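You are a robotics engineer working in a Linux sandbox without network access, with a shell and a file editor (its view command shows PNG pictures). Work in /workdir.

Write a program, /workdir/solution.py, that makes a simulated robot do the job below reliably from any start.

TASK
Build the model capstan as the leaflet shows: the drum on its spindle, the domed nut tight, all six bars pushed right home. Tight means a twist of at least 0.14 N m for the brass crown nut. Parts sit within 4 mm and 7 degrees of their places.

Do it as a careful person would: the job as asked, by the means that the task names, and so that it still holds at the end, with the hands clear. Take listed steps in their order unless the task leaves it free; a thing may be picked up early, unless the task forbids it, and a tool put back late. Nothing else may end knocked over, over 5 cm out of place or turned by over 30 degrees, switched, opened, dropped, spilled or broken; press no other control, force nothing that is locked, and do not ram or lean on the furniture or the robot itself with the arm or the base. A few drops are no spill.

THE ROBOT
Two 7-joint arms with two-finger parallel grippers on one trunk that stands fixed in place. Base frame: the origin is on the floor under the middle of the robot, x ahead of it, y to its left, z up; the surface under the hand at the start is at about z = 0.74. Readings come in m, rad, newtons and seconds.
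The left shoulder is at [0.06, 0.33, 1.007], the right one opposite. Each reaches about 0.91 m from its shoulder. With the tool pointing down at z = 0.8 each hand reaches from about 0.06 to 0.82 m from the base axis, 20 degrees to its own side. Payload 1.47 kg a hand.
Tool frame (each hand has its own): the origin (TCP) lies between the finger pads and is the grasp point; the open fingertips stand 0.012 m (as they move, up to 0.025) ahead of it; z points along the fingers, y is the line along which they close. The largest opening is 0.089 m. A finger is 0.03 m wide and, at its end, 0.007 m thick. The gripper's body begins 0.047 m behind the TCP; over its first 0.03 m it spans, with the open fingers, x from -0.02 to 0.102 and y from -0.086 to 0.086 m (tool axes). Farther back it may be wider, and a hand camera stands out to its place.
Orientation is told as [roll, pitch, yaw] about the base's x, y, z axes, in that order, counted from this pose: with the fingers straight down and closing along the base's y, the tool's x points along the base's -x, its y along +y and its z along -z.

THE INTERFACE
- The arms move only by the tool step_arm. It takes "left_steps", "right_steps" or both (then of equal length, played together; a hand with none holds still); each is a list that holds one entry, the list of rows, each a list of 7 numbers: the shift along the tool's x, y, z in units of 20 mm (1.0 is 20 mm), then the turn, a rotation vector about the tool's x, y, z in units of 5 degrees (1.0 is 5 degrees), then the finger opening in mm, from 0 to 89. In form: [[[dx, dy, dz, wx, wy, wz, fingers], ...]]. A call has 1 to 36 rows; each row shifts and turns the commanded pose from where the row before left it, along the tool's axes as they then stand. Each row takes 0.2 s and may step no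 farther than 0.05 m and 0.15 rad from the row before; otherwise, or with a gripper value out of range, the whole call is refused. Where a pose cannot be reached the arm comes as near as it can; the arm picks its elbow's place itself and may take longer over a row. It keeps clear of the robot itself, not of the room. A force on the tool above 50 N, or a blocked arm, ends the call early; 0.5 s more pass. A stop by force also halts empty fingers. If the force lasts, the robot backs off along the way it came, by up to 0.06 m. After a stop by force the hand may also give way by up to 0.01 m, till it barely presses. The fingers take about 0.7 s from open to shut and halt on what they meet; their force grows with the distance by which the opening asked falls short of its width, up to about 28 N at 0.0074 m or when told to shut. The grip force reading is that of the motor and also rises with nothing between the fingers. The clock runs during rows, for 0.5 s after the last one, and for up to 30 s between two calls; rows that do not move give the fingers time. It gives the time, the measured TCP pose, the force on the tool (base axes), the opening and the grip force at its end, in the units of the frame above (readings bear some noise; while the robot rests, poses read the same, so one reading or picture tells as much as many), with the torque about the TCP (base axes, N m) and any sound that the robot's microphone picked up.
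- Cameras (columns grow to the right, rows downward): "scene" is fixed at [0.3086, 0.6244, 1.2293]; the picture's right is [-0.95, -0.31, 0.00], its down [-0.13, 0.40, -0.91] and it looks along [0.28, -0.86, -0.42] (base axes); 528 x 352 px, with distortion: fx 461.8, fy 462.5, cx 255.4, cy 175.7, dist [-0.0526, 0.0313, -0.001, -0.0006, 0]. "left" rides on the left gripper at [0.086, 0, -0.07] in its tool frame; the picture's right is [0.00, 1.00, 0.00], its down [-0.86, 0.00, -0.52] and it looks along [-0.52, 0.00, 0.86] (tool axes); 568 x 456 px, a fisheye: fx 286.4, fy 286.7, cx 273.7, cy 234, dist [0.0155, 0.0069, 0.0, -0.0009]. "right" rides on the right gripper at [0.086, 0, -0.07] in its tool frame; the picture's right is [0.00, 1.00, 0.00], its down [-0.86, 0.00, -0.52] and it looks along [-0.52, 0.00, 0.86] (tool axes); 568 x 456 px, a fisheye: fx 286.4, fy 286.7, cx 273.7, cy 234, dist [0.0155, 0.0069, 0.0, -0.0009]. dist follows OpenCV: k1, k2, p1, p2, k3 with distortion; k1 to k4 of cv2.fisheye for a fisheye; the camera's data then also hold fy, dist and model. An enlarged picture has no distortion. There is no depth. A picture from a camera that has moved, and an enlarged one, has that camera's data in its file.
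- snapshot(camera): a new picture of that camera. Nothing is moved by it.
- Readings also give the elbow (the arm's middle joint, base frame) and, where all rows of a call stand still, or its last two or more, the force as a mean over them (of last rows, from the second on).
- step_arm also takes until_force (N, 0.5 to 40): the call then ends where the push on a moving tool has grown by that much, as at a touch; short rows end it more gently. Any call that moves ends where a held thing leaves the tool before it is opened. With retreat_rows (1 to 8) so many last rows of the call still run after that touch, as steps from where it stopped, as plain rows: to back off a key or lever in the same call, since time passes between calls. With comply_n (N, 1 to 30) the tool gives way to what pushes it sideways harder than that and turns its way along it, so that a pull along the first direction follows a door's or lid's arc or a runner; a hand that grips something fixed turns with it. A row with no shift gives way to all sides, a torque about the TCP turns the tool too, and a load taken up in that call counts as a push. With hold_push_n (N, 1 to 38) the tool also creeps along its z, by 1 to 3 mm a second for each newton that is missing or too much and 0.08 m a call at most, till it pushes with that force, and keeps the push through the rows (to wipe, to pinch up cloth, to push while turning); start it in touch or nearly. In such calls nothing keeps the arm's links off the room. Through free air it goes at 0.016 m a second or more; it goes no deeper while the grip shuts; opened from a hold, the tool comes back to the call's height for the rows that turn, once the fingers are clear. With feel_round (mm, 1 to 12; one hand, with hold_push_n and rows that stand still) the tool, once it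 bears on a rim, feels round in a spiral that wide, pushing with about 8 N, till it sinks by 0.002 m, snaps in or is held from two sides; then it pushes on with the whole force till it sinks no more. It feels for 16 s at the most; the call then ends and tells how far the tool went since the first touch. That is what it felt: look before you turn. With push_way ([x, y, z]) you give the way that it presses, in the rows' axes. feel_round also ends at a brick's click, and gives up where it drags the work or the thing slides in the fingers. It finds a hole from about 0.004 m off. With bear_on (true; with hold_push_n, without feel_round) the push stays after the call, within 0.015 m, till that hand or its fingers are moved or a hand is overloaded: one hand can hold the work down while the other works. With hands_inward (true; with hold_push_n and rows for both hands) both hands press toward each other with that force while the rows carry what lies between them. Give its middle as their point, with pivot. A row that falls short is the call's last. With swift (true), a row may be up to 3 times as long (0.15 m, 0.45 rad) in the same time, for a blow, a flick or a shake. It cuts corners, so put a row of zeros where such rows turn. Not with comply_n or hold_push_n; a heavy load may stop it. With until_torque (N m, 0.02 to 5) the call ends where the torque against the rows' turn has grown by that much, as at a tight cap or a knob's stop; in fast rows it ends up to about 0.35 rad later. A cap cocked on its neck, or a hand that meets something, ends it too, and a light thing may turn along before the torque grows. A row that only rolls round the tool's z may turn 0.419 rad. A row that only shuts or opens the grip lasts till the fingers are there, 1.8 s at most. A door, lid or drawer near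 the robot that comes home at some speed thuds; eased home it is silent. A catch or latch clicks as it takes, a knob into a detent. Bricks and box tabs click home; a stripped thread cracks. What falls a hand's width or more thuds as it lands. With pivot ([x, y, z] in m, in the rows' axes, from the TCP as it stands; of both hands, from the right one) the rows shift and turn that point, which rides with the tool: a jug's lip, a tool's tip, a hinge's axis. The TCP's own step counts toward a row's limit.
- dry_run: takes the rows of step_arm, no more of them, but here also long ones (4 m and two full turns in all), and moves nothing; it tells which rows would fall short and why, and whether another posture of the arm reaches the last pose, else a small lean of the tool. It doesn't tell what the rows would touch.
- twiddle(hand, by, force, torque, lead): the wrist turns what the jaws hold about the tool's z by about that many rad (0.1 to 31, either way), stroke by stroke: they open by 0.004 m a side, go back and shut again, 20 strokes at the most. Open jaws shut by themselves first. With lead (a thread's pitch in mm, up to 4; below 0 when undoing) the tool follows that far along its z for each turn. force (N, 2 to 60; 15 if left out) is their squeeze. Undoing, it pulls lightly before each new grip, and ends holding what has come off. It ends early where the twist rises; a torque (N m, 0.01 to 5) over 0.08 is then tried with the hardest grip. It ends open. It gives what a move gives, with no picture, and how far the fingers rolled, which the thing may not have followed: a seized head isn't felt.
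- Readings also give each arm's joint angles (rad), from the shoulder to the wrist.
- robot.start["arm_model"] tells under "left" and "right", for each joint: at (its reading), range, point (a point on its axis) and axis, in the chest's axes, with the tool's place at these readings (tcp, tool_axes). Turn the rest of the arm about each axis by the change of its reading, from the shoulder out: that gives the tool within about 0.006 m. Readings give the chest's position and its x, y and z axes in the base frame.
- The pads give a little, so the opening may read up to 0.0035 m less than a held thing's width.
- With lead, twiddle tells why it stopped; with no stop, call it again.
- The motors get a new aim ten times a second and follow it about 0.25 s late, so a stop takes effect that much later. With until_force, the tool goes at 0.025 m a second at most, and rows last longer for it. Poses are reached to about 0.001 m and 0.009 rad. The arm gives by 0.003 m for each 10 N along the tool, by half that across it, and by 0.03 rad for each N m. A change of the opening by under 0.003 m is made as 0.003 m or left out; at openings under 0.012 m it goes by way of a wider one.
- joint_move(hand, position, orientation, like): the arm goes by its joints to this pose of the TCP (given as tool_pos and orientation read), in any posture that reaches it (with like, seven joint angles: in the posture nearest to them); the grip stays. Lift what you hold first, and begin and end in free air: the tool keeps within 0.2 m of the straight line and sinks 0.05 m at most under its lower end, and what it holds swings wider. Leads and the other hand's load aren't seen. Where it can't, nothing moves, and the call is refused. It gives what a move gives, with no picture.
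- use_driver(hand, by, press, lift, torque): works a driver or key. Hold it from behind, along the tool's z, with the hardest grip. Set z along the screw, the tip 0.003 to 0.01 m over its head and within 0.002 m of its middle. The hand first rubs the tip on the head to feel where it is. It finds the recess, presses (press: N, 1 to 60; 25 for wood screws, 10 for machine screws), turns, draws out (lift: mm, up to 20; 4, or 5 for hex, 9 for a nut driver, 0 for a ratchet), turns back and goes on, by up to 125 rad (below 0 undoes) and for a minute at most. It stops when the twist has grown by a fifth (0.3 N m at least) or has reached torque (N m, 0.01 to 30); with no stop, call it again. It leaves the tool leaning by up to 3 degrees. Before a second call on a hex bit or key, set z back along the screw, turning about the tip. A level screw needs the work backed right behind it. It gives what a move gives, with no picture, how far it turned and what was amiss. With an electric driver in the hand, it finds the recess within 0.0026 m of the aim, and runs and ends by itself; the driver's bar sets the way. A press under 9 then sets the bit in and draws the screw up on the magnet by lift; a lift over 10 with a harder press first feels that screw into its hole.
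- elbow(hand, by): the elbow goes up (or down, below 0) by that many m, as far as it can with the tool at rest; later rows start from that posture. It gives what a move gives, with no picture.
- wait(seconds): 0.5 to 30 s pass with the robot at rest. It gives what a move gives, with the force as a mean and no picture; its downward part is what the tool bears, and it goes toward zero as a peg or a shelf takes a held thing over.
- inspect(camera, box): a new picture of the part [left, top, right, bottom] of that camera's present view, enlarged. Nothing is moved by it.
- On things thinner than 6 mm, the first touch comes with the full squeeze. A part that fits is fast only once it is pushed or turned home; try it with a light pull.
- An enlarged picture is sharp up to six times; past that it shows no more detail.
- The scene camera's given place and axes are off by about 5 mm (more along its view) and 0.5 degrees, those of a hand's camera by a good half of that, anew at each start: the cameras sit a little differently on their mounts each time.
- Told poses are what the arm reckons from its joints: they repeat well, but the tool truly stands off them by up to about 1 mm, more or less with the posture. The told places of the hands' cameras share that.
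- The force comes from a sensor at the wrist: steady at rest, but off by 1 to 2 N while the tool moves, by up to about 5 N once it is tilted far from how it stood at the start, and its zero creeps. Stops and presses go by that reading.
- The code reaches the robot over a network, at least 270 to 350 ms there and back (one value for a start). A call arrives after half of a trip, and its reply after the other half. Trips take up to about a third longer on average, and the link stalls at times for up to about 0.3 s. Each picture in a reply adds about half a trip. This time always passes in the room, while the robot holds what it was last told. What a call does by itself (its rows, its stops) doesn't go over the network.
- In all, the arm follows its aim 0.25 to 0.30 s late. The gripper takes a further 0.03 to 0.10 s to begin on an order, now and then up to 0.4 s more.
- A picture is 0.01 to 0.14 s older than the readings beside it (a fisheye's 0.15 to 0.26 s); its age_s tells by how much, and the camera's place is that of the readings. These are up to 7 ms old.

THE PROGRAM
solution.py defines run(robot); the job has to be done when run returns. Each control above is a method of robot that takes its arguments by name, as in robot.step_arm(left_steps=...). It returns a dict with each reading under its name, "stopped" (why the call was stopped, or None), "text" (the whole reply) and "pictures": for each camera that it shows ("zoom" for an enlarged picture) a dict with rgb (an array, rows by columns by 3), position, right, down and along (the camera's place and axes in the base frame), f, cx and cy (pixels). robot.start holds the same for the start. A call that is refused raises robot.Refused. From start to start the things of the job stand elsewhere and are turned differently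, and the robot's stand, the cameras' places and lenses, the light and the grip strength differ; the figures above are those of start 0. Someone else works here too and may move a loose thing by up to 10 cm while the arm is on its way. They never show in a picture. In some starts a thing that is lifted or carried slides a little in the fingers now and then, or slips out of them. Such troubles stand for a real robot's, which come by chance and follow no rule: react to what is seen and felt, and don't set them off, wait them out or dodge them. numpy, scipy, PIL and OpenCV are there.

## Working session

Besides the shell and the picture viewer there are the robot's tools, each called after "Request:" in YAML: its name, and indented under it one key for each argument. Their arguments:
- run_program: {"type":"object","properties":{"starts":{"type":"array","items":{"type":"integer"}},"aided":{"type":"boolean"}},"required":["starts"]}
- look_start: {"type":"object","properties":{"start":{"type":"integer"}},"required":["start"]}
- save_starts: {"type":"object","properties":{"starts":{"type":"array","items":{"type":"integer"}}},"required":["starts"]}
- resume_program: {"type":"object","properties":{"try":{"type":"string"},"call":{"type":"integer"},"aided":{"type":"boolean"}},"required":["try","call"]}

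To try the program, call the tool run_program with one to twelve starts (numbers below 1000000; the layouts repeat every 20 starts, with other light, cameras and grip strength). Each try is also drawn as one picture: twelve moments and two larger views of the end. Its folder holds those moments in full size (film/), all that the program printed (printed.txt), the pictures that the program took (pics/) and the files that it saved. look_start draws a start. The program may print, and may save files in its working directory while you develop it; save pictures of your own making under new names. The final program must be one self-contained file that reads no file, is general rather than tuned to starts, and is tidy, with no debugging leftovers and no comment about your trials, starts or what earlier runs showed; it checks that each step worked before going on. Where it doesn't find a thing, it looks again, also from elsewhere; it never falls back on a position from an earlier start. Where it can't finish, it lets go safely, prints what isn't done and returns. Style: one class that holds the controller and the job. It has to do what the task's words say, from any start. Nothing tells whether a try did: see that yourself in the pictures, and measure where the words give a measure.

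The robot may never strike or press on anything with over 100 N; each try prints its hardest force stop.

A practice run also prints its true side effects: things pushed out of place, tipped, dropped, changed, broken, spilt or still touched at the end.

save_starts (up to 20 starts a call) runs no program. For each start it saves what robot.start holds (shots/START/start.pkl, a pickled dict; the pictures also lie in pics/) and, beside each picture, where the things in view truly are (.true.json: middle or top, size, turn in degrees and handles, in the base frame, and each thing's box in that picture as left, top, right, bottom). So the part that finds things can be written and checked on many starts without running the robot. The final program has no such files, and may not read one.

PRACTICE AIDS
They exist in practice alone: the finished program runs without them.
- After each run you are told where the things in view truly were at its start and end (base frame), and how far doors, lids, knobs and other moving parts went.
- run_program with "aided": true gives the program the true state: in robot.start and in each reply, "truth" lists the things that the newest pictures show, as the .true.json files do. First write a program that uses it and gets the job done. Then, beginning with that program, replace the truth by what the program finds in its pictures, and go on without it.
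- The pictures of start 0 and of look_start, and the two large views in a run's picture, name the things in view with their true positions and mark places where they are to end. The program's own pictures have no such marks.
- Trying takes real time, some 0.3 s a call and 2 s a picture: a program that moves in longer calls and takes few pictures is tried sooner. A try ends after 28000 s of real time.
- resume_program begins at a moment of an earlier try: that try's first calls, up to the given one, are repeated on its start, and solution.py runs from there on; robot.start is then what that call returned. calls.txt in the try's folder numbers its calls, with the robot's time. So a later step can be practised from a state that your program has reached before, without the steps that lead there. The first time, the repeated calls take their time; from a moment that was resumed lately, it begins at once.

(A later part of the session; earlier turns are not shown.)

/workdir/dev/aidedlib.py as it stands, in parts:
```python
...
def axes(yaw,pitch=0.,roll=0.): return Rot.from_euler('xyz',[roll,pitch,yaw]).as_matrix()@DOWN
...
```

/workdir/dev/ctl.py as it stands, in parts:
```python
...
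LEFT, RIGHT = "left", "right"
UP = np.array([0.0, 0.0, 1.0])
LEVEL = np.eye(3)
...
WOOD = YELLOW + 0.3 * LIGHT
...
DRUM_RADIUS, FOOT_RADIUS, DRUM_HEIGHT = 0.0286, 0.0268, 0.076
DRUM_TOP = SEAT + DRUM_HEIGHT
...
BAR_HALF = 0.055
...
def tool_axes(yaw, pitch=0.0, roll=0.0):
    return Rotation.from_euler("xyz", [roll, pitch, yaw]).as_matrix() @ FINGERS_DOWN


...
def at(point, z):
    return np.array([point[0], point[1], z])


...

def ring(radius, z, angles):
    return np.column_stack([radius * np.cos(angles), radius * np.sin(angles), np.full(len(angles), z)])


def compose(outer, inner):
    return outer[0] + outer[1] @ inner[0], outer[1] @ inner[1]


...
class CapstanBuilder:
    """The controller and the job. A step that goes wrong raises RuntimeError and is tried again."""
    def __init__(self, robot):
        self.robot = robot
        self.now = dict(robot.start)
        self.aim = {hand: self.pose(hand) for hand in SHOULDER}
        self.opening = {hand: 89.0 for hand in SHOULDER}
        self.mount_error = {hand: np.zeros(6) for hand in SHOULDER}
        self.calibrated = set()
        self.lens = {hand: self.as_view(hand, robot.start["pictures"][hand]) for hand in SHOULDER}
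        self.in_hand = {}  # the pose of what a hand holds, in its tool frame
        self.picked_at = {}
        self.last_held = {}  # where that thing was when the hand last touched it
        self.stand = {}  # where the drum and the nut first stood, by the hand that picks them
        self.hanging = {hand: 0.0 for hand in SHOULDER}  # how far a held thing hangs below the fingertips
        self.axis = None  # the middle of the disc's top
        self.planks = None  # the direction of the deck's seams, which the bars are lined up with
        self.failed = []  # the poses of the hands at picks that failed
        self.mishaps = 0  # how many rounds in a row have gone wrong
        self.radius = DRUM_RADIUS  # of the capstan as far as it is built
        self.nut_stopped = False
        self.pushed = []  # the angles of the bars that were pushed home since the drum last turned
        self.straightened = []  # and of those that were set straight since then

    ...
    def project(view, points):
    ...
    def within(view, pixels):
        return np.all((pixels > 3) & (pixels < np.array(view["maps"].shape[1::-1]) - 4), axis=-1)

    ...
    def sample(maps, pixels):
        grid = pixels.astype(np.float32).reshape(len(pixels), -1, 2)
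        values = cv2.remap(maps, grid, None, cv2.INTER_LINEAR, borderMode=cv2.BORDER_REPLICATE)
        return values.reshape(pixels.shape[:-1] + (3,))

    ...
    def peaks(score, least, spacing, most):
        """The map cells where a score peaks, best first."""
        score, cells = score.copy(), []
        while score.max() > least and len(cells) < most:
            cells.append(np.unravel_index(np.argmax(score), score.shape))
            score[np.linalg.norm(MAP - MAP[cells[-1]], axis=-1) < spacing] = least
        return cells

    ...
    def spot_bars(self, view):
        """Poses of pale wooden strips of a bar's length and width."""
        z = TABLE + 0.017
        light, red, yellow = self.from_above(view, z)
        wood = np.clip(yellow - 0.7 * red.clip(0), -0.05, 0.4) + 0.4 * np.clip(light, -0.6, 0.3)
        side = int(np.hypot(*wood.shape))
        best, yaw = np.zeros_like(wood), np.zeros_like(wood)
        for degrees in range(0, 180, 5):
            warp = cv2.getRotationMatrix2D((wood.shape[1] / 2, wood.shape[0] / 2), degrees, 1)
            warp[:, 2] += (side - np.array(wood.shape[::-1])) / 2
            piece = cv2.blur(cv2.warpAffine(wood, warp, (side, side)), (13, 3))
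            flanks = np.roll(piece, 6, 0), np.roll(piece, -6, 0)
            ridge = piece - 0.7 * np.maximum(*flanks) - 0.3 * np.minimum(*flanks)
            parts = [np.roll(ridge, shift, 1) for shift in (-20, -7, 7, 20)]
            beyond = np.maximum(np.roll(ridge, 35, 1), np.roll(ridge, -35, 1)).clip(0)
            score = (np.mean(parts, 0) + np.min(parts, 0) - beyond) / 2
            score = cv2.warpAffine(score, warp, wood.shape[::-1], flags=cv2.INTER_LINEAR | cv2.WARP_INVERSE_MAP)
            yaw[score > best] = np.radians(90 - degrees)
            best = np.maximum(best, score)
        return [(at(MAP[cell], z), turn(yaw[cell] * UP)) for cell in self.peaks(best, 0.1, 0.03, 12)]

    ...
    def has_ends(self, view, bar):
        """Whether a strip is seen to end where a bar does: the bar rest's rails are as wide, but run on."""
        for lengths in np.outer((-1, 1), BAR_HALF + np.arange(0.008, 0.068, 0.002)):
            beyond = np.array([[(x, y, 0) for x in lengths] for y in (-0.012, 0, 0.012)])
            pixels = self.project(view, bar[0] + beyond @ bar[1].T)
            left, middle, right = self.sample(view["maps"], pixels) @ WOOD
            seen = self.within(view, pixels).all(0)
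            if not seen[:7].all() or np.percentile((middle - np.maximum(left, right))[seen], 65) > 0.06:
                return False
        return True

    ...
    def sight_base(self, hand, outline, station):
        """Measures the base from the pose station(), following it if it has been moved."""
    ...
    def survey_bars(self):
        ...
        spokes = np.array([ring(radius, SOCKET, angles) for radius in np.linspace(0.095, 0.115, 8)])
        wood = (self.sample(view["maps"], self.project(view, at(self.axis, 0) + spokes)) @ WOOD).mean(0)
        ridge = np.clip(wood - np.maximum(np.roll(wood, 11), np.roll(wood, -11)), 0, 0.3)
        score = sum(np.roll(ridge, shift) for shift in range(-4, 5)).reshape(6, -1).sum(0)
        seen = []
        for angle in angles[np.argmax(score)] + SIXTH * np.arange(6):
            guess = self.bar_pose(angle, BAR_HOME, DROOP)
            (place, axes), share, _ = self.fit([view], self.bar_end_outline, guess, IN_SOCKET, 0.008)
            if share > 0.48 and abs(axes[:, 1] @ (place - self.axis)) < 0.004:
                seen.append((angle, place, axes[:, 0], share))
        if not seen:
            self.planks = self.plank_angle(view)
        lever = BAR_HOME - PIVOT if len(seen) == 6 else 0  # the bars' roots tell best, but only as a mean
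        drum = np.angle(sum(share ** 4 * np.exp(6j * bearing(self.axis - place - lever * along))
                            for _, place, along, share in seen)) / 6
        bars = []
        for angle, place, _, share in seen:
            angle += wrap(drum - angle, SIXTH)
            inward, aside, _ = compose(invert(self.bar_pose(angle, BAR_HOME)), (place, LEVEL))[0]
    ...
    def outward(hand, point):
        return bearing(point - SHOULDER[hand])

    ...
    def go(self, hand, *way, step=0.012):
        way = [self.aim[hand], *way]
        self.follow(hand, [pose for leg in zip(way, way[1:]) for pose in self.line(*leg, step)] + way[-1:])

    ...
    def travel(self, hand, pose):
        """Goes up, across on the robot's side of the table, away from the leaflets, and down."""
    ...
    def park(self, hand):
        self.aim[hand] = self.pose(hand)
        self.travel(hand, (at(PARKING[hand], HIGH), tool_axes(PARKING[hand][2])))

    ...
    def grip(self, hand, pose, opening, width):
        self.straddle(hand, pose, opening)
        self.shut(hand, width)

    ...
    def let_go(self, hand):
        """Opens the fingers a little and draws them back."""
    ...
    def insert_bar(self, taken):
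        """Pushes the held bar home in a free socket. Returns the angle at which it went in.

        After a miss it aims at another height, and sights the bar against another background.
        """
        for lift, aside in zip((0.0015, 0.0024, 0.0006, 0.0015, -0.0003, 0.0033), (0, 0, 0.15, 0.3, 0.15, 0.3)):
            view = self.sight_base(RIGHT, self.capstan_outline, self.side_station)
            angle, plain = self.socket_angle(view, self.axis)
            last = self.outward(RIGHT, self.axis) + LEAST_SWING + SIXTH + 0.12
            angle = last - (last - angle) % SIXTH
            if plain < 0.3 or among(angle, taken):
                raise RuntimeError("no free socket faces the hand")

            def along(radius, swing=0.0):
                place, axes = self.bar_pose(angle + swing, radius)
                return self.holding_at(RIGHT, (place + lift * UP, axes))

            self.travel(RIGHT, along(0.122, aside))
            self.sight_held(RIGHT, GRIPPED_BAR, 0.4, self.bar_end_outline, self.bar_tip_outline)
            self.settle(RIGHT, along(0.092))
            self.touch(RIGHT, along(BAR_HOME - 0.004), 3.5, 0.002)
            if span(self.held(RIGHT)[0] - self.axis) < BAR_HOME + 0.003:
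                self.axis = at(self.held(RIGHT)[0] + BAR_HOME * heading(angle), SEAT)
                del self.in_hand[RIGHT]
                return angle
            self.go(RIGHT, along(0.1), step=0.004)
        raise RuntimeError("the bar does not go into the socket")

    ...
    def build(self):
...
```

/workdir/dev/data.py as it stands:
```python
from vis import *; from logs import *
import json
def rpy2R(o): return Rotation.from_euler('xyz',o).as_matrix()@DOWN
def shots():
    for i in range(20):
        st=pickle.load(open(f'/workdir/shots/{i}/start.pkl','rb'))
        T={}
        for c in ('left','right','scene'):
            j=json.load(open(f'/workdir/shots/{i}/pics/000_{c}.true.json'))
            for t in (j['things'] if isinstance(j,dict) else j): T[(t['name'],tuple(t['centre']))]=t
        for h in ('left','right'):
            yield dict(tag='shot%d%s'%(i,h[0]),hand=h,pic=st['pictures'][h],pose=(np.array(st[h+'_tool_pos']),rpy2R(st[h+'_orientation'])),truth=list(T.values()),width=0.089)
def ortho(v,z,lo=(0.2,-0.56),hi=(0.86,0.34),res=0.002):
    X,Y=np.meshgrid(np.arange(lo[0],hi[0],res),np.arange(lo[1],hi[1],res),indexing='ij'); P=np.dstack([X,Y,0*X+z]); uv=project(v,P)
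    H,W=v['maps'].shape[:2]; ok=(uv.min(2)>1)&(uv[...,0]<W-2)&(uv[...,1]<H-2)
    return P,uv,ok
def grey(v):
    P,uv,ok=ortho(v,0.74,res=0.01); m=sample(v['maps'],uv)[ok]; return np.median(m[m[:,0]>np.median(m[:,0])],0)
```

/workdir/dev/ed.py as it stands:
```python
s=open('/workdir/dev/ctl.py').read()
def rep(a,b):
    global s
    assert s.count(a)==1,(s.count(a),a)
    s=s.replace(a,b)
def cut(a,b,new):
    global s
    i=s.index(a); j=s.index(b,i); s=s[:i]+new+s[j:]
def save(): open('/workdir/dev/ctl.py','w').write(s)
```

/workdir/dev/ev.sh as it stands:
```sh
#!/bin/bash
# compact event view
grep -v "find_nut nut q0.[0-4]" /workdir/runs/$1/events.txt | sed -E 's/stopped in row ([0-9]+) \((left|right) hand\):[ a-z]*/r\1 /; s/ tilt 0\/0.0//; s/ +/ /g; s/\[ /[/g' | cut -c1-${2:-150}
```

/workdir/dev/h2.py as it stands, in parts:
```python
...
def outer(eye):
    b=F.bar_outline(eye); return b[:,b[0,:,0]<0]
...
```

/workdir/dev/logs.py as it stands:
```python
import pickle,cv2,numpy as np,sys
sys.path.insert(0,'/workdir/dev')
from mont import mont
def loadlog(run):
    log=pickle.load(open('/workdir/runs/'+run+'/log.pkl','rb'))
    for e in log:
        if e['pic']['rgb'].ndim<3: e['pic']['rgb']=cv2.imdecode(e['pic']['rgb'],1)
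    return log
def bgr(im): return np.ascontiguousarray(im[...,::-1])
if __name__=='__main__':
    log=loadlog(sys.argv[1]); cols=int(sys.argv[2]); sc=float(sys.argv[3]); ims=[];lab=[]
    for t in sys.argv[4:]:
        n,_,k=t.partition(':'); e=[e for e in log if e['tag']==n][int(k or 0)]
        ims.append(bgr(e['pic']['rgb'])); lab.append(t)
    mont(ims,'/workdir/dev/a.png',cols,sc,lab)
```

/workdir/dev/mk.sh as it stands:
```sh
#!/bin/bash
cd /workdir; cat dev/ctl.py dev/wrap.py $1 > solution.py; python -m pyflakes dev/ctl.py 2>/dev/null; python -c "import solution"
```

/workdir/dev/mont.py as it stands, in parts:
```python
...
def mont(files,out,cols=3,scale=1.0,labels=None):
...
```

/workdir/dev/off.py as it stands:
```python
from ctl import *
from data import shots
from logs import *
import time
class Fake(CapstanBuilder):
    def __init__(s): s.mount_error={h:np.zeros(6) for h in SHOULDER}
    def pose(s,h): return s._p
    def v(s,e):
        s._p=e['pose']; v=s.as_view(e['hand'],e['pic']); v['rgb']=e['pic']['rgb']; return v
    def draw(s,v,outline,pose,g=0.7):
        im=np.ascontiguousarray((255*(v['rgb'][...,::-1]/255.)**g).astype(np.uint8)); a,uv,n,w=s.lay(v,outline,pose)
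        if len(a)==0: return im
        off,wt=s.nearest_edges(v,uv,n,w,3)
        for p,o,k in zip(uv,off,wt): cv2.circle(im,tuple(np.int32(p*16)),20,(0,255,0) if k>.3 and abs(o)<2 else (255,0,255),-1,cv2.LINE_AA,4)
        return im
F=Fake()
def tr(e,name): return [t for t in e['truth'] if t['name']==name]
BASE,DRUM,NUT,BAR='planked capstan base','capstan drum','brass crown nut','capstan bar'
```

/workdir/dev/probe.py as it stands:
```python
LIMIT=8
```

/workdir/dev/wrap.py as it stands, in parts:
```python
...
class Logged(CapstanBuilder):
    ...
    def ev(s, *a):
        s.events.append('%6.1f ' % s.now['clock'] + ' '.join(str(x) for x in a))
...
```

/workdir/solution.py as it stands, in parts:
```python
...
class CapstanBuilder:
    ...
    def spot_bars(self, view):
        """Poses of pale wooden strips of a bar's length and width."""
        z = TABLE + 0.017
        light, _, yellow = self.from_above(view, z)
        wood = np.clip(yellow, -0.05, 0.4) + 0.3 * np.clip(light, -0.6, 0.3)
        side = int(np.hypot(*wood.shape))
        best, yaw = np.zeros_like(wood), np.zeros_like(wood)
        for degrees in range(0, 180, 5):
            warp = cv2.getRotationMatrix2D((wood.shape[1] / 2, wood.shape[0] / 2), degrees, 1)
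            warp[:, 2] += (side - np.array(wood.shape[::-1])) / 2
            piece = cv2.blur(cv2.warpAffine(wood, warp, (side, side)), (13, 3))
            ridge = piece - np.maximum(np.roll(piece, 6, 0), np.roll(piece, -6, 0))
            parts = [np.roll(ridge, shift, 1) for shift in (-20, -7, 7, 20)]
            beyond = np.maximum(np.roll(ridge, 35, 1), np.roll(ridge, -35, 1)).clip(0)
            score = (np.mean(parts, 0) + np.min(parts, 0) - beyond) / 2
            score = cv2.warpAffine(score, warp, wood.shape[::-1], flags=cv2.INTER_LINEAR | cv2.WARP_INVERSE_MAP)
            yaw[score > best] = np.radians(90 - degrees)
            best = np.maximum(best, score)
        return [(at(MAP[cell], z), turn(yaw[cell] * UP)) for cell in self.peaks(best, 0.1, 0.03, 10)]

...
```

```bash
cd /workdir/dev; python - <<'E'
from ed import *
rep('''def ring(radius, z, angles):''','''def stands_out(middle, left, right):
    """By how much a strip's value exceeds its flanks', of which the higher one counts more."""
    return middle - 0.75 * np.maximum(left, right) - 0.25 * np.minimum(left, right)


def ring(radius, z, angles):''')
rep('''            flanks = np.roll(piece, 6, 0), np.roll(piece, -6, 0)
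            ridge = piece - 0.7 * np.maximum(*flanks) - 0.3 * np.minimum(*flanks)
''','''            ridge = stands_out(piece, np.roll(piece, 6, 0), np.roll(piece, -6, 0))
''')
rep("self.peaks(best, 0.1, 0.03, 12)","self.peaks(best, 0.1, 0.03, 10)")
rep('''            if not seen[:7].all() or np.percentile((middle - np.maximum(left, right))[seen], 65) > 0.06:
''','''            if not seen[:4].all() or np.percentile(stands_out(middle, left, right)[seen], 65) > 0.08:
''')
save()
E
cat >> wrap.py <<'E'
def _has_ends(s, view, bar):
    r = CapstanBuilder.has_ends(s, view, bar)
    if sys._getframe(1).f_code.co_name == 'fetch_bar':
        w = []
        for lengths in np.outer((-1, 1), BAR_HALF + np.arange(0.008, 0.068, 0.002)):
            px = s.project(view, bar[0] + np.array([[(x, y, 0) for x in lengths] for y in (-0.012, 0, 0.012)]) @ bar[1].T)
            l, m, rr = s.sample(view['maps'], px) @ WOOD; seen = s.within(view, px).all(0)
            w.append('%d:%.2f' % (seen.sum(), np.percentile(stands_out(m, l, rr)[seen], 65) if seen.any() else 9))
        s.ev('#%d' % view['n'], 'ENDS', r, *w)
    return r
Logged.has_ends = _has_ends
E
cd ..; cat dev/drop.py > dev/probe.py; echo "DROPS={'capstan drum':0,'brass crown nut':1,'capstan bar':3}; SKIP={'capstan bar':5}; WHERE=(0.05,0.4); STOP=False; SEED=2; LIMIT=16" >> dev/probe.py; dev/mk.sh dev/probe.py
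```

```text
(no output)
```

Request:
run_program:
  starts: [330,331,333,334,337,339]
  aided: true

```text
start 330: the program ran to its end; ended at 1139 s after 472 calls; force stops 0; side effects: none; picture: runs/074_start330/film.png
truly, at the start (base frame, m): planked capstan base middle [0.451, 0.015, 0.798], turned -176.0 degrees; capstan drum middle [0.535, 0.161, 0.778], turned -113.0 degrees; capstan bar middle [0.335, -0.212, 0.757], turned -99.0 degrees; capstan bar middle [0.376, -0.22, 0.757], turned -104.0 degrees; capstan bar middle [0.417, -0.228, 0.757], turned -100.0 degrees; capstan bar middle [0.458, -0.236, 0.757], turned -98.0 degrees; capstan bar middle [0.5, -0.245, 0.757], turned -103.0 degrees; capstan bar middle [0.541, -0.253, 0.757], turned -101.0 degrees; brass crown nut middle [0.301, -0.11, 0.748], turned -40.0 degrees; bar rest middle [0.438, -0.232, 0.746], turned -101.0 degrees; capstan leaflet middle [0.754, 0.035, 0.873], turned -88.0 degrees; orange funnel middle [0.458, 0.31, 0.761], turned -90.0 degrees; brass thumb nut middle [0.523, 0.31, 0.748], turned 90.0 degrees; brass thumb nut middle [0.585, 0.31, 0.748], turned 90.0 degrees; safety goggles middle [0.1, -0.65, 0.987], turned -180.0 degrees; ballast bar middle [0.453, 0.385, 0.748], turned -93.0 degrees
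truly, at the end (base frame, m): planked capstan base middle [0.455, 0.019, 0.798], turned -176.0 degrees; capstan drum middle [0.455, 0.019, 0.807], turned -116.0 degrees; capstan bar middle [0.492, -0.036, 0.83], turned -55.0 degrees; capstan bar middle [0.484, 0.079, 0.83], turned 64.0 degrees; capstan bar middle [0.521, 0.024, 0.83], turned 4.0 degrees; capstan bar middle [0.388, 0.015, 0.83], turned -175.0 degrees; capstan bar middle [0.425, -0.04, 0.83], turned -116.0 degrees; capstan bar middle [0.417, 0.075, 0.83], turned 124.0 degrees; brass crown nut middle [0.455, 0.019, 0.854], turned -37.0 degrees; towing winch middle [0.391, 0.385, 0.753], turned -96.0 degrees; orange funnel middle [0.458, 0.31, 0.761], turned -90.0 degrees; bar rest middle [0.438, -0.232, 0.746], turned -101.0 degrees; ballast bar middle [0.503, 0.385, 0.748], turned -87.0 degrees; green tugboat deck middle [0.361, 0.612, 0.754], turned -90.0 degrees; brass thumb nut middle [0.523, 0.31, 0.748], turned 90.0 degrees; blue rudder servo middle [0.558, 0.385, 0.754], turned -80.0 degrees
DROP brass crown nut from [ 0.302 -0.035  0.88 ] (0.157 off axis) -> ([0.302, -0.113, 0.748], 'tilt', 0, 'moved 0.078 axis 0.196')
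nut tight: dropped on purpose
DROP capstan bar from [ 0.5   -0.245  0.88 ] (0.267 off axis) -> None
six bars home: dropped on purpose
DROP capstan bar from [ 0.495 -0.247  0.88 ] (0.268 off axis) -> None
six bars home: dropped on purpose
six bars home: the fingers met something on their way in
DROP capstan bar from [ 0.452 -0.237  0.882] (0.255 off axis) -> None
six bars home: dropped on purpose
the capstan is built

start 331: the program ran to its end; ended at 955 s after 404 calls; force stops 0; side effects: none; picture: runs/074_start331/film.png
truly, at the start (base frame, m): planked capstan base middle [0.546, -0.113, 0.798], turned 63.0 degrees; capstan drum middle [0.556, 0.06, 0.778], turned -122.0 degrees; capstan bar middle [0.423, -0.304, 0.757], turned -98.0 degrees; capstan bar middle [0.464, -0.312, 0.757], turned -103.0 degrees; capstan bar middle [0.506, -0.319, 0.757], turned -99.0 degrees; capstan bar middle [0.547, -0.327, 0.757], turned -97.0 degrees; capstan bar middle [0.588, -0.334, 0.757], turned -102.0 degrees; capstan bar middle [0.63, -0.342, 0.757], turned -100.0 degrees; brass crown nut middle [0.372, -0.211, 0.748], turned 89.0 degrees; bar rest middle [0.526, -0.323, 0.746], turned -100.0 degrees; orange funnel middle [0.508, 0.21, 0.761], turned -90.0 degrees; brass thumb nut middle [0.573, 0.21, 0.748], turned 90.0 degrees; brass thumb nut middle [0.635, 0.21, 0.748], turned 90.0 degrees; ballast bar middle [0.503, 0.285, 0.748], turned -93.0 degrees; ballast bar middle [0.553, 0.285, 0.748], turned -87.0 degrees; towing winch middle [0.441, 0.285, 0.753], turned -96.0 degrees
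truly, at the end (base frame, m): planked capstan base middle [0.548, -0.114, 0.798], turned 63.0 degrees; capstan drum middle [0.547, -0.115, 0.807], turned -117.0 degrees; capstan bar middle [0.585, -0.17, 0.83], turned -55.0 degrees; capstan bar middle [0.614, -0.111, 0.83], turned 4.0 degrees; capstan bar middle [0.517, -0.174, 0.83], turned -117.0 degrees; capstan bar middle [0.51, -0.059, 0.83], turned 124.0 degrees; capstan bar middle [0.577, -0.055, 0.83], turned 63.0 degrees; capstan bar middle [0.481, -0.118, 0.83], turned -177.0 degrees; brass crown nut middle [0.548, -0.114, 0.854], turned 42.0 degrees; bar rest middle [0.526, -0.323, 0.746], turned -100.0 degrees; green tugboat deck middle [0.411, 0.512, 0.754], turned -90.0 degrees; towing winch middle [0.441, 0.285, 0.753], turned -96.0 degrees; ballast bar middle [0.503, 0.285, 0.748], turned -93.0 degrees; open tugboat hull middle [0.568, 0.512, 0.788], turned -90.0 degrees; ballast bar middle [0.553, 0.285, 0.748], turned -87.0 degrees; orange funnel middle [0.508, 0.21, 0.761], turned -90.0 degrees
DROP brass crown nut from [ 0.373 -0.204  0.879] (0.197 off axis) -> ([0.377, -0.21, 0.748], 'tilt', 0, 'moved 0.007 axis 0.196')
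nut tight: dropped on purpose
DROP capstan bar from [ 0.464 -0.312  0.879] (0.215 off axis) -> None
six bars home: dropped on purpose
DROP capstan bar from [ 0.466 -0.312  0.88 ] (0.214 off axis) -> None
six bars home: dropped on purpose
DROP capstan bar from [ 0.582 -0.334  0.881] (0.222 off axis) -> None
six bars home: dropped on purpose
the capstan is built

start 333: the program ran to its end; ended at 1017 s after 382 calls; force stops 0; side effects: none; picture: runs/074_start333/film.png
truly, at the start (base frame, m): planked capstan base middle [0.704, -0.005, 0.798], turned -164.0 degrees; capstan drum middle [0.643, 0.183, 0.778], turned -135.0 degrees; capstan bar middle [0.575, -0.191, 0.757], turned -94.0 degrees; capstan bar middle [0.617, -0.195, 0.757], turned -99.0 degrees; capstan bar middle [0.659, -0.199, 0.757], turned -95.0 degrees; capstan bar middle [0.701, -0.204, 0.757], turned -93.0 degrees; capstan bar middle [0.743, -0.208, 0.757], turned -98.0 degrees; capstan bar middle [0.784, -0.212, 0.757], turned -96.0 degrees; brass crown nut middle [0.493, -0.099, 0.748], turned -130.0 degrees; safety goggles middle [0.25, -0.65, 0.987], turned -180.0 degrees; orange funnel middle [0.608, 0.31, 0.761], turned -90.0 degrees
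truly, at the end (base frame, m): planked capstan base middle [0.69, -0.016, 0.798], turned -165.0 degrees; capstan drum middle [0.69, -0.016, 0.807], turned -147.0 degrees; capstan bar middle [0.693, -0.118, 0.766], turned -91.0 degrees; capstan bar middle [0.617, -0.195, 0.757], turned -99.0 degrees; capstan bar middle [0.659, -0.199, 0.757], turned -95.0 degrees; capstan bar middle [0.701, -0.204, 0.757], turned -93.0 degrees; capstan bar middle [0.743, -0.208, 0.757], turned -98.0 degrees; capstan bar middle [0.784, -0.212, 0.757], turned -96.0 degrees; brass crown nut middle [0.69, -0.016, 0.854], turned -146.0 degrees; bar rest middle [0.68, -0.202, 0.746], turned -96.0 degrees; towing winch middle [0.541, 0.385, 0.753], turned -96.0 degrees; green tugboat deck middle [0.511, 0.612, 0.754], turned -90.0 degrees; ballast bar middle [0.603, 0.385, 0.748], turned -93.0 degrees; orange funnel middle [0.608, 0.31, 0.761], turned -90.0 degrees; ballast bar middle [0.653, 0.385, 0.748], turned -87.0 degrees; brass thumb nut middle [0.673, 0.31, 0.748], turned 90.0 degrees
DROP brass crown nut from [ 0.495 -0.025  0.88 ] (0.197 off axis) -> ([0.426, -0.112, 0.748], 'tilt', 0, 'moved 0.112 axis 0.283')
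nut tight: dropped on purpose
DROP capstan bar from [ 0.652 -0.09   0.882] (0.082 off axis) -> ([0.693, -0.118, 0.766], 'tilt', 10, 'moved 0.049 axis 0.100')
six bars home: dropped on purpose
six bars home: the fingers did not shut on the part
six bars home: the fingers did not shut on the part
six bars home: the fingers did not shut on the part
six bars home: the fingers did not shut on the part
six bars home: the fingers did not shut on the part
six bars home: the fingers did not shut on the part
six bars home: the fingers did not shut on the part
six bars home: the fingers did not shut on the part
six bars home: the fingers did not shut on the part
six bars home: the fingers did not shut on the part
six bars home: the fingers did not shut on the part
six bars home: the fingers did not shut on the part
six bars home: the fingers did not shut on the part
six bars home: the fingers did not shut on the part
dev limit

start 334: the program ran to its end; ended at 1002 s after 421 calls; force stops 0; side effects: none; picture: runs/074_start334/film.png
truly, at the start (base frame, m): planked capstan base middle [0.538, -0.111, 0.798], turned -91.0 degrees; capstan drum middle [0.574, 0.03, 0.778], turned 90.0 degrees; capstan bar middle [0.395, -0.297, 0.757], turned -97.0 degrees; capstan bar middle [0.437, -0.304, 0.757], turned -102.0 degrees; capstan bar middle [0.478, -0.311, 0.757], turned -98.0 degrees; capstan bar middle [0.52, -0.318, 0.757], turned -96.0 degrees; capstan bar middle [0.561, -0.325, 0.757], turned -101.0 degrees; capstan bar middle [0.603, -0.331, 0.757], turned -99.0 degrees; brass crown nut middle [0.389, -0.093, 0.748], turned -134.0 degrees; safety goggles middle [0.1, -0.7, 0.987], turned 180.0 degrees; capstan leaflet middle [0.745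, 0.064, 0.873], turned -90.0 degrees; bar rest middle [0.499, -0.314, 0.746], turned -99.0 degrees; orange funnel middle [0.458, 0.26, 0.761], turned -90.0 degrees; brass thumb nut middle [0.523, 0.26, 0.748], turned 90.0 degrees
truly, at the end (base frame, m): planked capstan base middle [0.537, -0.111, 0.798], turned -91.0 degrees; capstan drum middle [0.537, -0.111, 0.807], turned 151.0 degrees; capstan bar middle [0.535, -0.044, 0.83], turned 93.0 degrees; capstan bar middle [0.594, -0.075, 0.83], turned 34.0 degrees; capstan bar middle [0.595, -0.143, 0.83], turned -29.0 degrees; capstan bar middle [0.537, -0.177, 0.83], turned -91.0 degrees; capstan bar middle [0.48, -0.144, 0.83], turned -149.0 degrees; capstan bar middle [0.479, -0.079, 0.83], turned 152.0 degrees; brass crown nut middle [0.537, -0.111, 0.854], turned -143.0 degrees; bar rest middle [0.499, -0.314, 0.746], turned -99.0 degrees; orange funnel middle [0.458, 0.26, 0.761], turned -90.0 degrees; open tugboat hull middle [0.518, 0.561, 0.788], turned -90.0 degrees; blue rudder servo middle [0.558, 0.335, 0.754], turned -80.0 degrees; brass thumb nut middle [0.523, 0.26, 0.748], turned 90.0 degrees; brass thumb nut middle [0.585, 0.26, 0.748], turned 90.0 degrees
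DROP brass crown nut from [ 0.388 -0.093  0.88 ] (0.151 off axis) -> ([0.375, -0.098, 0.748], 'tilt', 0, 'moved 0.014 axis 0.163')
nut tight: dropped on purpose
nut tight: the part is no longer where it was seen
DROP capstan bar from [ 0.436 -0.303  0.88 ] (0.217 off axis) -> None
six bars home: dropped on purpose
DROP capstan bar from [ 0.436 -0.304  0.881] (0.218 off axis) -> None
six bars home: dropped on purpose
DROP capstan bar from [ 0.583 -0.33   0.881] (0.225 off axis) -> None
six bars home: dropped on purpose
the capstan is built

start 337: the program ran to its end; ended at 1048 s after 445 calls; force stops 0; side effects: none; picture: runs/074_start337/film.png
truly, at the start (base frame, m): planked capstan base middle [0.66, -0.107, 0.798], turned -87.0 degrees; capstan drum middle [0.509, 0.051, 0.778], turned -103.0 degrees; capstan bar middle [0.51, -0.407, 0.757], turned -64.0 degrees; capstan bar middle [0.549, -0.39, 0.757], turned -69.0 degrees; capstan bar middle [0.587, -0.373, 0.757], turned -65.0 degrees; capstan bar middle [0.626, -0.356, 0.757], turned -63.0 degrees; capstan bar middle [0.664, -0.339, 0.757], turned -68.0 degrees; capstan bar middle [0.703, -0.322, 0.757], turned -66.0 degrees; brass crown nut middle [0.44, -0.096, 0.748], turned 112.0 degrees; orange funnel middle [0.608, 0.21, 0.761], turned -90.0 degrees; towing winch middle [0.541, 0.285, 0.753], turned -96.0 degrees; brass thumb nut middle [0.673, 0.21, 0.748], turned 90.0 degrees; ballast bar middle [0.603, 0.285, 0.748], turned -93.0 degrees; bar rest middle [0.607, -0.365, 0.746], turned -66.0 degrees; ballast bar middle [0.653, 0.285, 0.748], turned -87.0 degrees; safety goggles middle [0.25, -0.75, 0.987], turned 180.0 degrees
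truly, at the end (base frame, m): planked capstan base middle [0.659, -0.107, 0.798], turned -87.0 degrees; capstan drum middle [0.659, -0.107, 0.807], turned -26.0 degrees; capstan bar middle [0.719, -0.135, 0.83], turned -25.0 degrees; capstan bar middle [0.714, -0.068, 0.83], turned 35.0 degrees; capstan bar middle [0.653, -0.04, 0.83], turned 95.0 degrees; capstan bar middle [0.599, -0.078, 0.83], turned 155.0 degrees; capstan bar middle [0.604, -0.144, 0.83], turned -146.0 degrees; capstan bar middle [0.662, -0.173, 0.83], turned -88.0 degrees; brass crown nut middle [0.659, -0.107, 0.854], turned 115.0 degrees; bar rest middle [0.606, -0.365, 0.746], turned -66.0 degrees; green tugboat deck middle [0.511, 0.512, 0.754], turned -90.0 degrees; towing winch middle [0.541, 0.285, 0.753], turned -96.0 degrees; ballast bar middle [0.603, 0.285, 0.748], turned -93.0 degrees; orange funnel middle [0.608, 0.21, 0.761], turned -90.0 degrees; ballast bar middle [0.653, 0.285, 0.748], turned -87.0 degrees; blue rudder servo middle [0.708, 0.285, 0.754], turned -80.0 degrees
DROP brass crown nut from [ 0.439 -0.107  0.88 ] (0.219 off axis) -> ([0.479, -0.088, 0.748], 'tilt', 0, 'moved 0.044 axis 0.180')
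nut tight: dropped on purpose
DROP capstan bar from [ 0.548 -0.298  0.882] (0.221 off axis) -> None
six bars home: dropped on purpose
DROP capstan bar from [ 0.546 -0.387  0.88 ] (0.302 off axis) -> None
six bars home: dropped on purpose
DROP capstan bar from [ 0.546 -0.374  0.881] (0.290 off axis) -> None
six bars home: dropped on purpose
the capstan is built

start 339: the program ran to its end; ended at 1100 s after 461 calls; force stops 0; side effects: none; picture: runs/074_start339/film.png
truly, at the start (base frame, m): planked capstan base middle [0.74, -0.016, 0.798], turned 106.0 degrees; capstan drum middle [0.573, 0.15, 0.778], turned -87.0 degrees; capstan bar middle [0.574, -0.287, 0.757], turned -69.0 degrees; capstan bar middle [0.614, -0.273, 0.757], turned -74.0 degrees; capstan bar middle [0.654, -0.259, 0.757], turned -70.0 degrees; capstan bar middle [0.693, -0.245, 0.757], turned -68.0 degrees; capstan bar middle [0.733, -0.232, 0.757], turned -73.0 degrees; capstan bar middle [0.772, -0.218, 0.757], turned -71.0 degrees; brass crown nut middle [0.449, 0.03, 0.748], turned -154.0 degrees; safety goggles middle [0.25, -0.65, 0.987], turned -180.0 degrees; bar rest middle [0.673, -0.252, 0.746], turned -71.0 degrees
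truly, at the end (base frame, m): planked capstan base middle [0.695, -0.038, 0.798], turned 105.0 degrees; capstan drum middle [0.695, -0.038, 0.807], turned -16.0 degrees; capstan bar middle [0.742, 0.01, 0.83], turned 46.0 degrees; capstan bar middle [0.677, 0.027, 0.83], turned 106.0 degrees; capstan bar middle [0.711, -0.102, 0.83], turned -76.0 degrees; capstan bar middle [0.631, -0.02, 0.83], turned 165.0 degrees; capstan bar middle [0.647, -0.084, 0.83], turned -136.0 degrees; capstan bar middle [0.759, -0.055, 0.83], turned -16.0 degrees; brass crown nut middle [0.695, -0.038, 0.854], turned -166.0 degrees; bar rest middle [0.673, -0.252, 0.746], turned -71.0 degrees; towing winch middle [0.541, 0.385, 0.753], turned -96.0 degrees; orange funnel middle [0.608, 0.31, 0.761], turned -90.0 degrees; ballast bar middle [0.653, 0.385, 0.748], turned -87.0 degrees; brass thumb nut middle [0.673, 0.31, 0.748], turned 90.0 degrees; safety goggles middle [0.25, -0.65, 0.987], turned -180.0 degrees; blue rudder servo middle [0.708, 0.385, 0.754], turned -80.0 degrees
DROP brass crown nut from [ 0.451 -0.038  0.879] (0.245 off axis) -> ([0.449, 0.021, 0.748], 'tilt', 0, 'moved 0.059 axis 0.253')
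nut tight: dropped on purpose
DROP capstan bar from [ 0.75  -0.218  0.881] (0.189 off axis) -> None
six bars home: dropped on purpose
DROP capstan bar from [ 0.766 -0.218  0.879] (0.195 off axis) -> None
six bars home: dropped on purpose
DROP capstan bar from [ 0.772 -0.217  0.879] (0.196 off axis) -> None
six bars home: dropped on purpose
the capstan is built
```

```bash
cd /workdir; dev/ev.sh 074_start333 140 | grep -A70 "DROP capstan bar" | grep -v -E "sight_base|BARS|UNW" | cut -c1-125| head -34; cat runs/074_*/events.txt | grep ENDS | sed -E 's/.*ENDS //' | sort | awk '{printf "%s; ", $0}' | cut -c1-1500
```

```text
 470.1 DROP capstan bar from [0.652 -0.09 0.882] (0.082 off axis) -> ([0.693, -0.118, 0.766], 'tilt', 10, 'moved 0.049 axis 0
 478.5 #57 survey_bars bar_end q0.50 [0.6919 -0.084 0.8298] err [-9.8 -16.3 -69.7] tilt 10/3.0 
 487.8 straddle [0.692 -0.083 0.845] swing 4.35 room -20.4
 497.0 PROBLEM the fingers did not shut on the part ['mount_bars', 'grip_mounted_bar', 'grip', 'shut'] [0.6924, -0.0829, 0.84
 517.5 #59 survey_bars bar_end q0.51 [0.6921 -0.0839 0.8298] err [-9.5 -16.9 -69.6] tilt 10/3.0 
 526.8 straddle [0.692 -0.083 0.845] swing 4.35 room -20.4
 536.2 PROBLEM the fingers did not shut on the part ['mount_bars', 'grip_mounted_bar', 'grip', 'shut'] [0.6915, -0.083, 0.844
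 556.5 #61 survey_bars bar_end q0.55 [0.6906 -0.0835 0.8298] err [-10.3 -15.8 -70.1] tilt 10/3.0 
 565.6 straddle [0.691 -0.083 0.845] swing 4.32 room -20.4
 571.0 PROBLEM the fingers did not shut on the part ['mount_bars', 'grip_mounted_bar', 'grip', 'shut'] [0.6906, -0.083, 0.844
 591.6 #63 survey_bars bar_end q0.51 [0.6922 -0.0841 0.8298] err [-9.6 -16.3 -69.7] tilt 10/3.0 
 600.6 straddle [0.692 -0.083 0.845] swing 4.36 room -20.4
 610.1 PROBLEM the fingers did not shut on the part ['mount_bars', 'grip_mounted_bar', 'grip', 'shut'] [0.6923, -0.083, 0.845
 630.8 #65 survey_bars bar_end q0.51 [0.6918 -0.0839 0.8298] err [-9.9 -16.5 -69.7] tilt 10/3.0 
 639.9 straddle [0.692 -0.083 0.845] swing 4.35 room -20.4
 649.3 PROBLEM the fingers did not shut on the part ['mount_bars', 'grip_mounted_bar', 'grip', 'shut'] [0.6916, -0.0829, 0.84
 669.9 #67 survey_bars bar_end q0.51 [0.6923 -0.0835 0.8298] err [-9.4 -16.9 -69.9] tilt 10/3.0 
 678.9 straddle [0.692 -0.083 0.845] swing 4.36 room -20.4
 688.4 PROBLEM the fingers did not shut on the part ['mount_bars', 'grip_mounted_bar', 'grip', 'shut'] [0.6918, -0.082, 0.845
 709.1 #69 survey_bars bar_end q0.49 [0.6918 -0.0839 0.8298] err [-9.4 -16.9 -69.7] tilt 10/3.0 
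 718.2 straddle [0.692 -0.083 0.845] swing 4.35 room -20.4
 727.4 PROBLEM the fingers did not shut on the part ['mount_bars', 'grip_mounted_bar', 'grip', 'shut'] [0.6921, -0.0823, 0.84
 748.0 #71 survey_bars bar_end q0.58 [0.6909 -0.0835 0.8298] err [-10.9 -15.8 -69.9] tilt 10/3.0 
 757.4 straddle [0.691 -0.083 0.845] swing 4.33 room -20.4
 766.7 PROBLEM the fingers did not shut on the part ['mount_bars', 'grip_mounted_bar', 'grip', 'shut'] [0.6904, -0.083, 0.844
 787.5 #73 survey_bars bar_end q0.51 [0.6918 -0.084 0.8298] err [-9.7 -16.5 -69.7] tilt 10/3.0 
 796.5 straddle [0.692 -0.083 0.845] swing 4.34 room -20.4
 805.9 PROBLEM the fingers did not shut on the part ['mount_bars', 'grip_mounted_bar', 'grip', 'shut'] [0.6922, -0.0832, 0.84
 826.5 #75 survey_bars bar_end q0.51 [0.6922 -0.0836 0.8298] err [-9.7 -16.6 -69.9] tilt 10/3.0 
 835.6 straddle [0.692 -0.083 0.845] swing 4.35 room -20.4
 845.1 PROBLEM the fingers did not shut on the part ['mount_bars', 'grip_mounted_bar', 'grip', 'shut'] [0.6924, -0.0825, 0.84
 865.9 #77 survey_bars bar_end q0.51 [0.6924 -0.0839 0.8298] err [-9.1 -16.8 -69.7] tilt 10/3.0 
 874.9 straddle [0.692 -0.083 0.845] swing 4.35 room -20.4
 883.2 PROBLEM the fingers did not shut on the part ['mount_bars', 'grip_mounted_bar', 'grip', 'shut'] [0.693, -0.0826, 0.844
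True 28:0.00 30:0.00; True 30:-0.00 30:-0.00; True 30:-0.00 30:-0.00; True 30:-0.00 30:-0.00; True 30:-0.00 30:-0.00; True 30:-0.00 30:-0.00; True 30:-0.00 30:-0.00; True 30:-0.00 30:-0.00; True 30:-0.00 30:-0.00; True 30:-0.00 30:-0.00; True 30:-0.00 30:-0.00; True 30:-0.00 30:-0.01; True 30:-0.00 30:-0.01; True 30:-0.00 30:-0.01; True 30:-0.00 30:-0.03; True 30:-0.00 30:0.00; True 30:-0.00 30:0.00; True 30:-0.00 30:0.00; True 30:-0.00 30:0.01; True 30:-0.00 30:0.01; True 30:-0.00 30:0.01; True 30:-0.00 30:0.01; True 30:-0.01 30:0.00; True 30:-0.01 30:0.00; True 30:-0.01 30:0.00; True 30:0.00 30:-0.00; True 30:0.00 30:-0.00; True 30:0.00 30:-0.00; True 30:0.00 30:-0.00; True 30:0.00 30:-0.00; True 30:0.00 30:-0.00; True 30:0.00 30:-0.01; True 30:0.00 30:-0.03; True 30:0.00 30:0.00; True 30:0.00 30:0.00; True 30:0.00 30:0.00; True 30:0.00 30:0.00; True 30:0.00 30:0.00; True 30:0.00 30:0.00; True 30:0.00 30:0.01; True 30:0.00 30:0.01; True 30:0.00 30:0.01; True 30:0.01 30:-0.00; True 30:0.01 30:-0.01; True 30:0.01 30:-0.02; True 30:0.01 30:0.00; True 30:0.01 30:0.00; 
```

```bash
cd /workdir; grep "survey_bars bar_end" runs/0[5-7]*/events.txt | python -c "
import sys,re,numpy as np
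g=[];b=[]
for l in sys.stdin:
    m=re.search(r'runs/(\S+?)/.*#(\d+) .*q(\S+) \[.*?\] err \[(.*?)\]',l)
    if m: (g if np.abs(np.array(m[4].split(),float)).max()<12 else b).append((float(m[3]),m[1].replace('start',''),m[2]))
print(len(g),sorted(g)[:24]); print(len(b),[x for x in sorted(b)[::-1] if x[1]!='074_333'][:14])"
```

```text
341 [(0.51, '064_314', '116'), (0.57, '070_325', '140'), (0.58, '064_314', '124'), (0.61, '064_312', '56'), (0.63, '064_313', '84'), (0.67, '064_316', '67'), (0.7, '064_317', '141'), (0.7, '070_325', '154'), (0.71, '051_301', '85'), (0.71, '064_314', '100'), (0.71, '064_316', '73'), (0.71, '070_325', '130'), (0.71, '070_325', '134'), (0.72, '064_314', '107'), (0.72, '064_317', '143'), (0.73, '051_301', '85'), (0.73, '074_334', '101'), (0.73, '074_334', '93'), (0.74, '051_304', '85'), (0.74, '051_304', '87'), (0.74, '051_304', '89'), (0.74, '064_314', '118'), (0.74, '064_314', '120'), (0.74, '064_316', '63')]
14 []
```

```bash
cd /workdir/dev; python - <<'E'
from off import *
ims=[];lab=[]
for run,n in (('074_start333',57),('064_start314',116),('070_start325',140),('064_start312',56),('064_start313',84),('064_start316',67)):
    e=loadlog(run)[n]; F.mount_error['right']=e['error']; v=F.v(e); fs=[f for f in e['fits'] if f[3]>.45]; f=min(fs,key=lambda f:f[3])
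    ims.append(F.draw(v,F.bar_end_outline,f[2])); lab.append('%s %.2f'%(run,f[3]))
mont(ims,'a.png',3,0.9,lab)
E
```

```text
(no output)
```

View /workdir/dev/a.png

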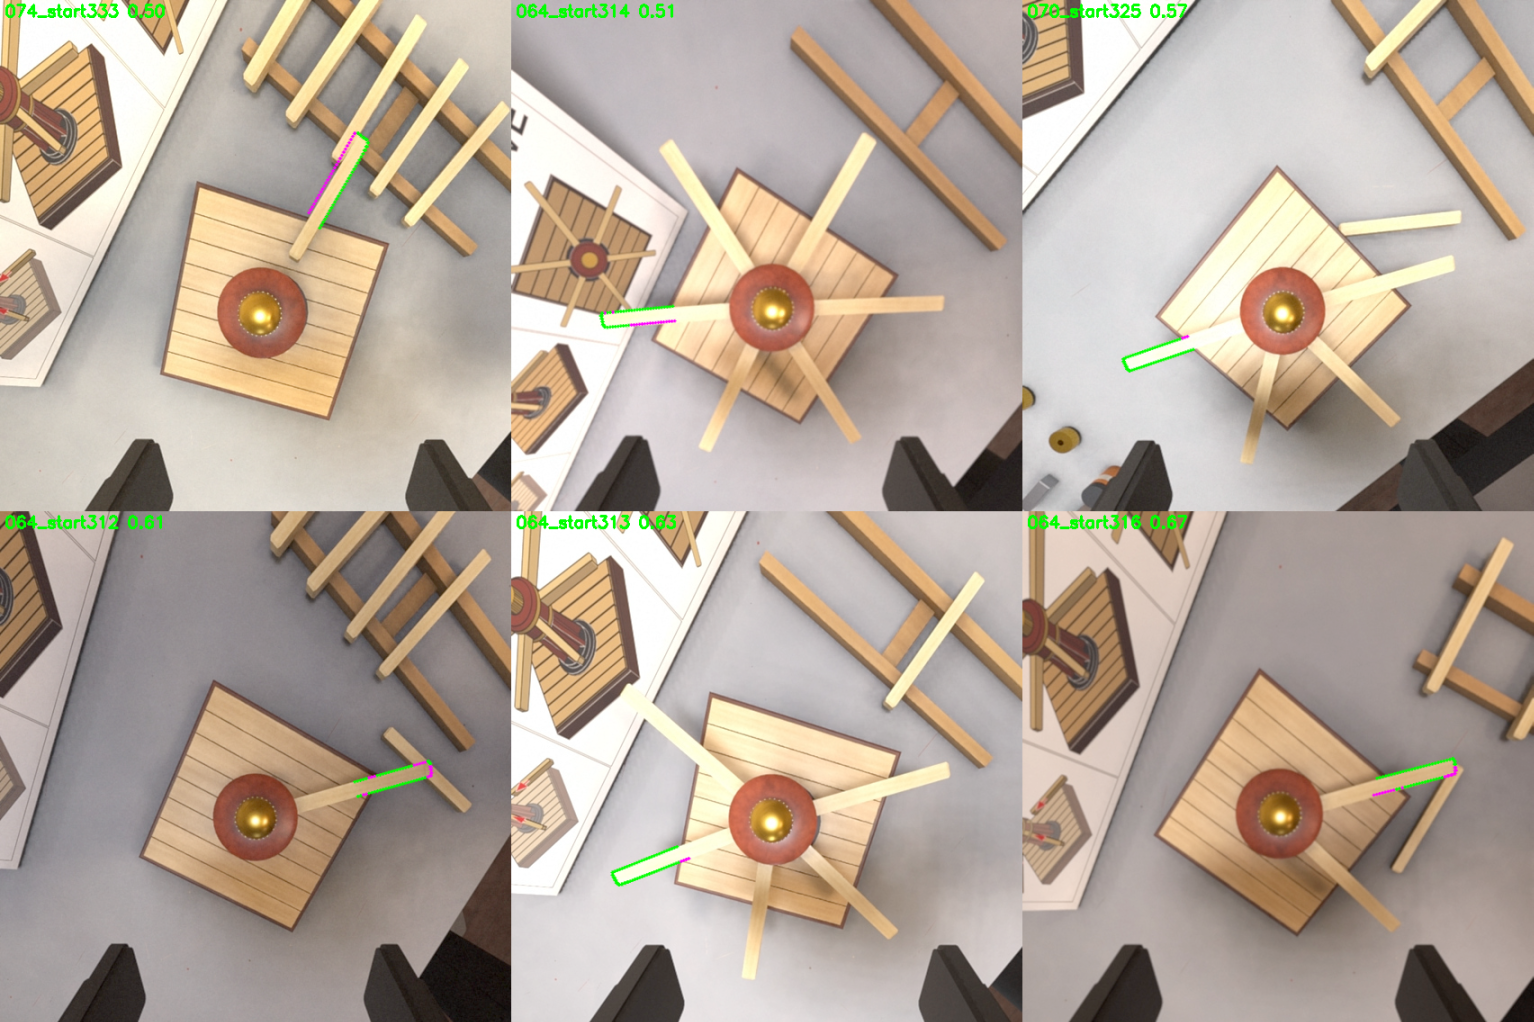

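```bash
cd /workdir/dev; python - <<'E'
from ed import *
rep('''            if share > 0.48 and abs(axes[:, 1] @ (place - self.axis)) < 0.004:
                seen.append((angle, place, axes[:, 0], share))
''','''            if share > 0.38 and abs(axes[:, 1] @ (place - self.axis)) < 0.004:
                seen.append((angle, place, axes[:, 0], share))
        seen.sort(key=lambda bar: -bar[3])  # a poor fit is a bar in glare, or else a fallen one lying under a socket
        seen = [bar for rank, bar in enumerate(seen) if rank < self.inserted or bar[3] > 0.75]
''')
rep('''        self.nut_stopped = False
        self.pushed = []''','''        self.nut_stopped = False
        self.inserted = 0  # how many times a bar went into a socket
        self.pushed = []''')
rep('''                del self.in_hand[RIGHT]
                return angle
''','''                del self.in_hand[RIGHT]
                self.inserted += 1
                return angle
''')
save()
E
cat > probe.py <<'E'
class P(Logged):
    def mount_nut(s):
        s.sight_base(RIGHT, s.capstan_outline, s.top_station)
        g = at(s.axis, DRUM_TOP - 0.004), tool_axes(s.outward(RIGHT, s.axis) + 0.45, -0.1)
        s.travel(RIGHT, compose(g, (-0.07 * UP, LEVEL))); s.grip(RIGHT, g, 89, 2 * DRUM_RADIUS)
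        s.go(RIGHT, (g[0] + (-0.075, 0, 0), g[1]), step=0.004); s.let_go(RIGHT); s.park(RIGHT)
        raise KeyboardInterrupt
def run(robot):
    try: P(robot).build()
    except KeyboardInterrupt: pass
E
./mk.sh dev/probe.py
```

```text
(no output)
```

Request:
run_program:
  starts: [1]
  aided: true

```text
start 1: the program ran to its end; ended at 103 s after 51 calls; force stops 0; side effects: none; picture: runs/075_start1/film.png
truly, at the start (base frame, m): planked capstan base middle [0.679, -0.045, 0.798], turned -93.0 degrees; capstan drum middle [0.663, 0.158, 0.778], turned 46.0 degrees; capstan bar middle [0.493, -0.256, 0.757], turned -87.0 degrees; capstan bar middle [0.535, -0.255, 0.757], turned -92.0 degrees; capstan bar middle [0.577, -0.255, 0.757], turned -88.0 degrees; capstan bar middle [0.619, -0.254, 0.757], turned -86.0 degrees; capstan bar middle [0.661, -0.253, 0.757], turned -91.0 degrees; capstan bar middle [0.703, -0.253, 0.757], turned -89.0 degrees; brass crown nut middle [0.487, -0.093, 0.748], turned 43.0 degrees; orange funnel middle [0.558, 0.31, 0.761], turned -90.0 degrees; bar rest middle [0.598, -0.254, 0.746], turned -89.0 degrees; brass thumb nut middle [0.623, 0.31, 0.748], turned 90.0 degrees; safety goggles middle [0.2, -0.65, 0.987], turned -180.0 degrees; towing winch middle [0.491, 0.385, 0.753], turned -96.0 degrees; ballast bar middle [0.553, 0.385, 0.748], turned -93.0 degrees; brass thumb nut middle [0.685, 0.31, 0.748], turned 90.0 degrees
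truly, at the end (base frame, m): planked capstan base middle [0.605, -0.043, 0.798], turned -94.0 degrees; capstan drum middle [0.605, -0.044, 0.807], turned 29.0 degrees; capstan bar middle [0.493, -0.256, 0.757], turned -87.0 degrees; capstan bar middle [0.535, -0.255, 0.757], turned -92.0 degrees; capstan bar middle [0.577, -0.255, 0.757], turned -88.0 degrees; capstan bar middle [0.619, -0.254, 0.757], turned -86.0 degrees; capstan bar middle [0.661, -0.253, 0.757], turned -91.0 degrees; capstan bar middle [0.703, -0.253, 0.757], turned -89.0 degrees; brass crown nut middle [0.487, -0.093, 0.748], turned 43.0 degrees; bar rest middle [0.598, -0.254, 0.746], turned -89.0 degrees; towing winch middle [0.491, 0.385, 0.753], turned -96.0 degrees; ballast bar middle [0.553, 0.385, 0.748], turned -93.0 degrees; orange funnel middle [0.558, 0.31, 0.761], turned -90.0 degrees; green tugboat deck middle [0.461, 0.612, 0.754], turned -90.0 degrees; ballast bar middle [0.603, 0.385, 0.748], turned -87.0 degrees; brass thumb nut middle [0.623, 0.31, 0.748], turned 90.0 degrees
```

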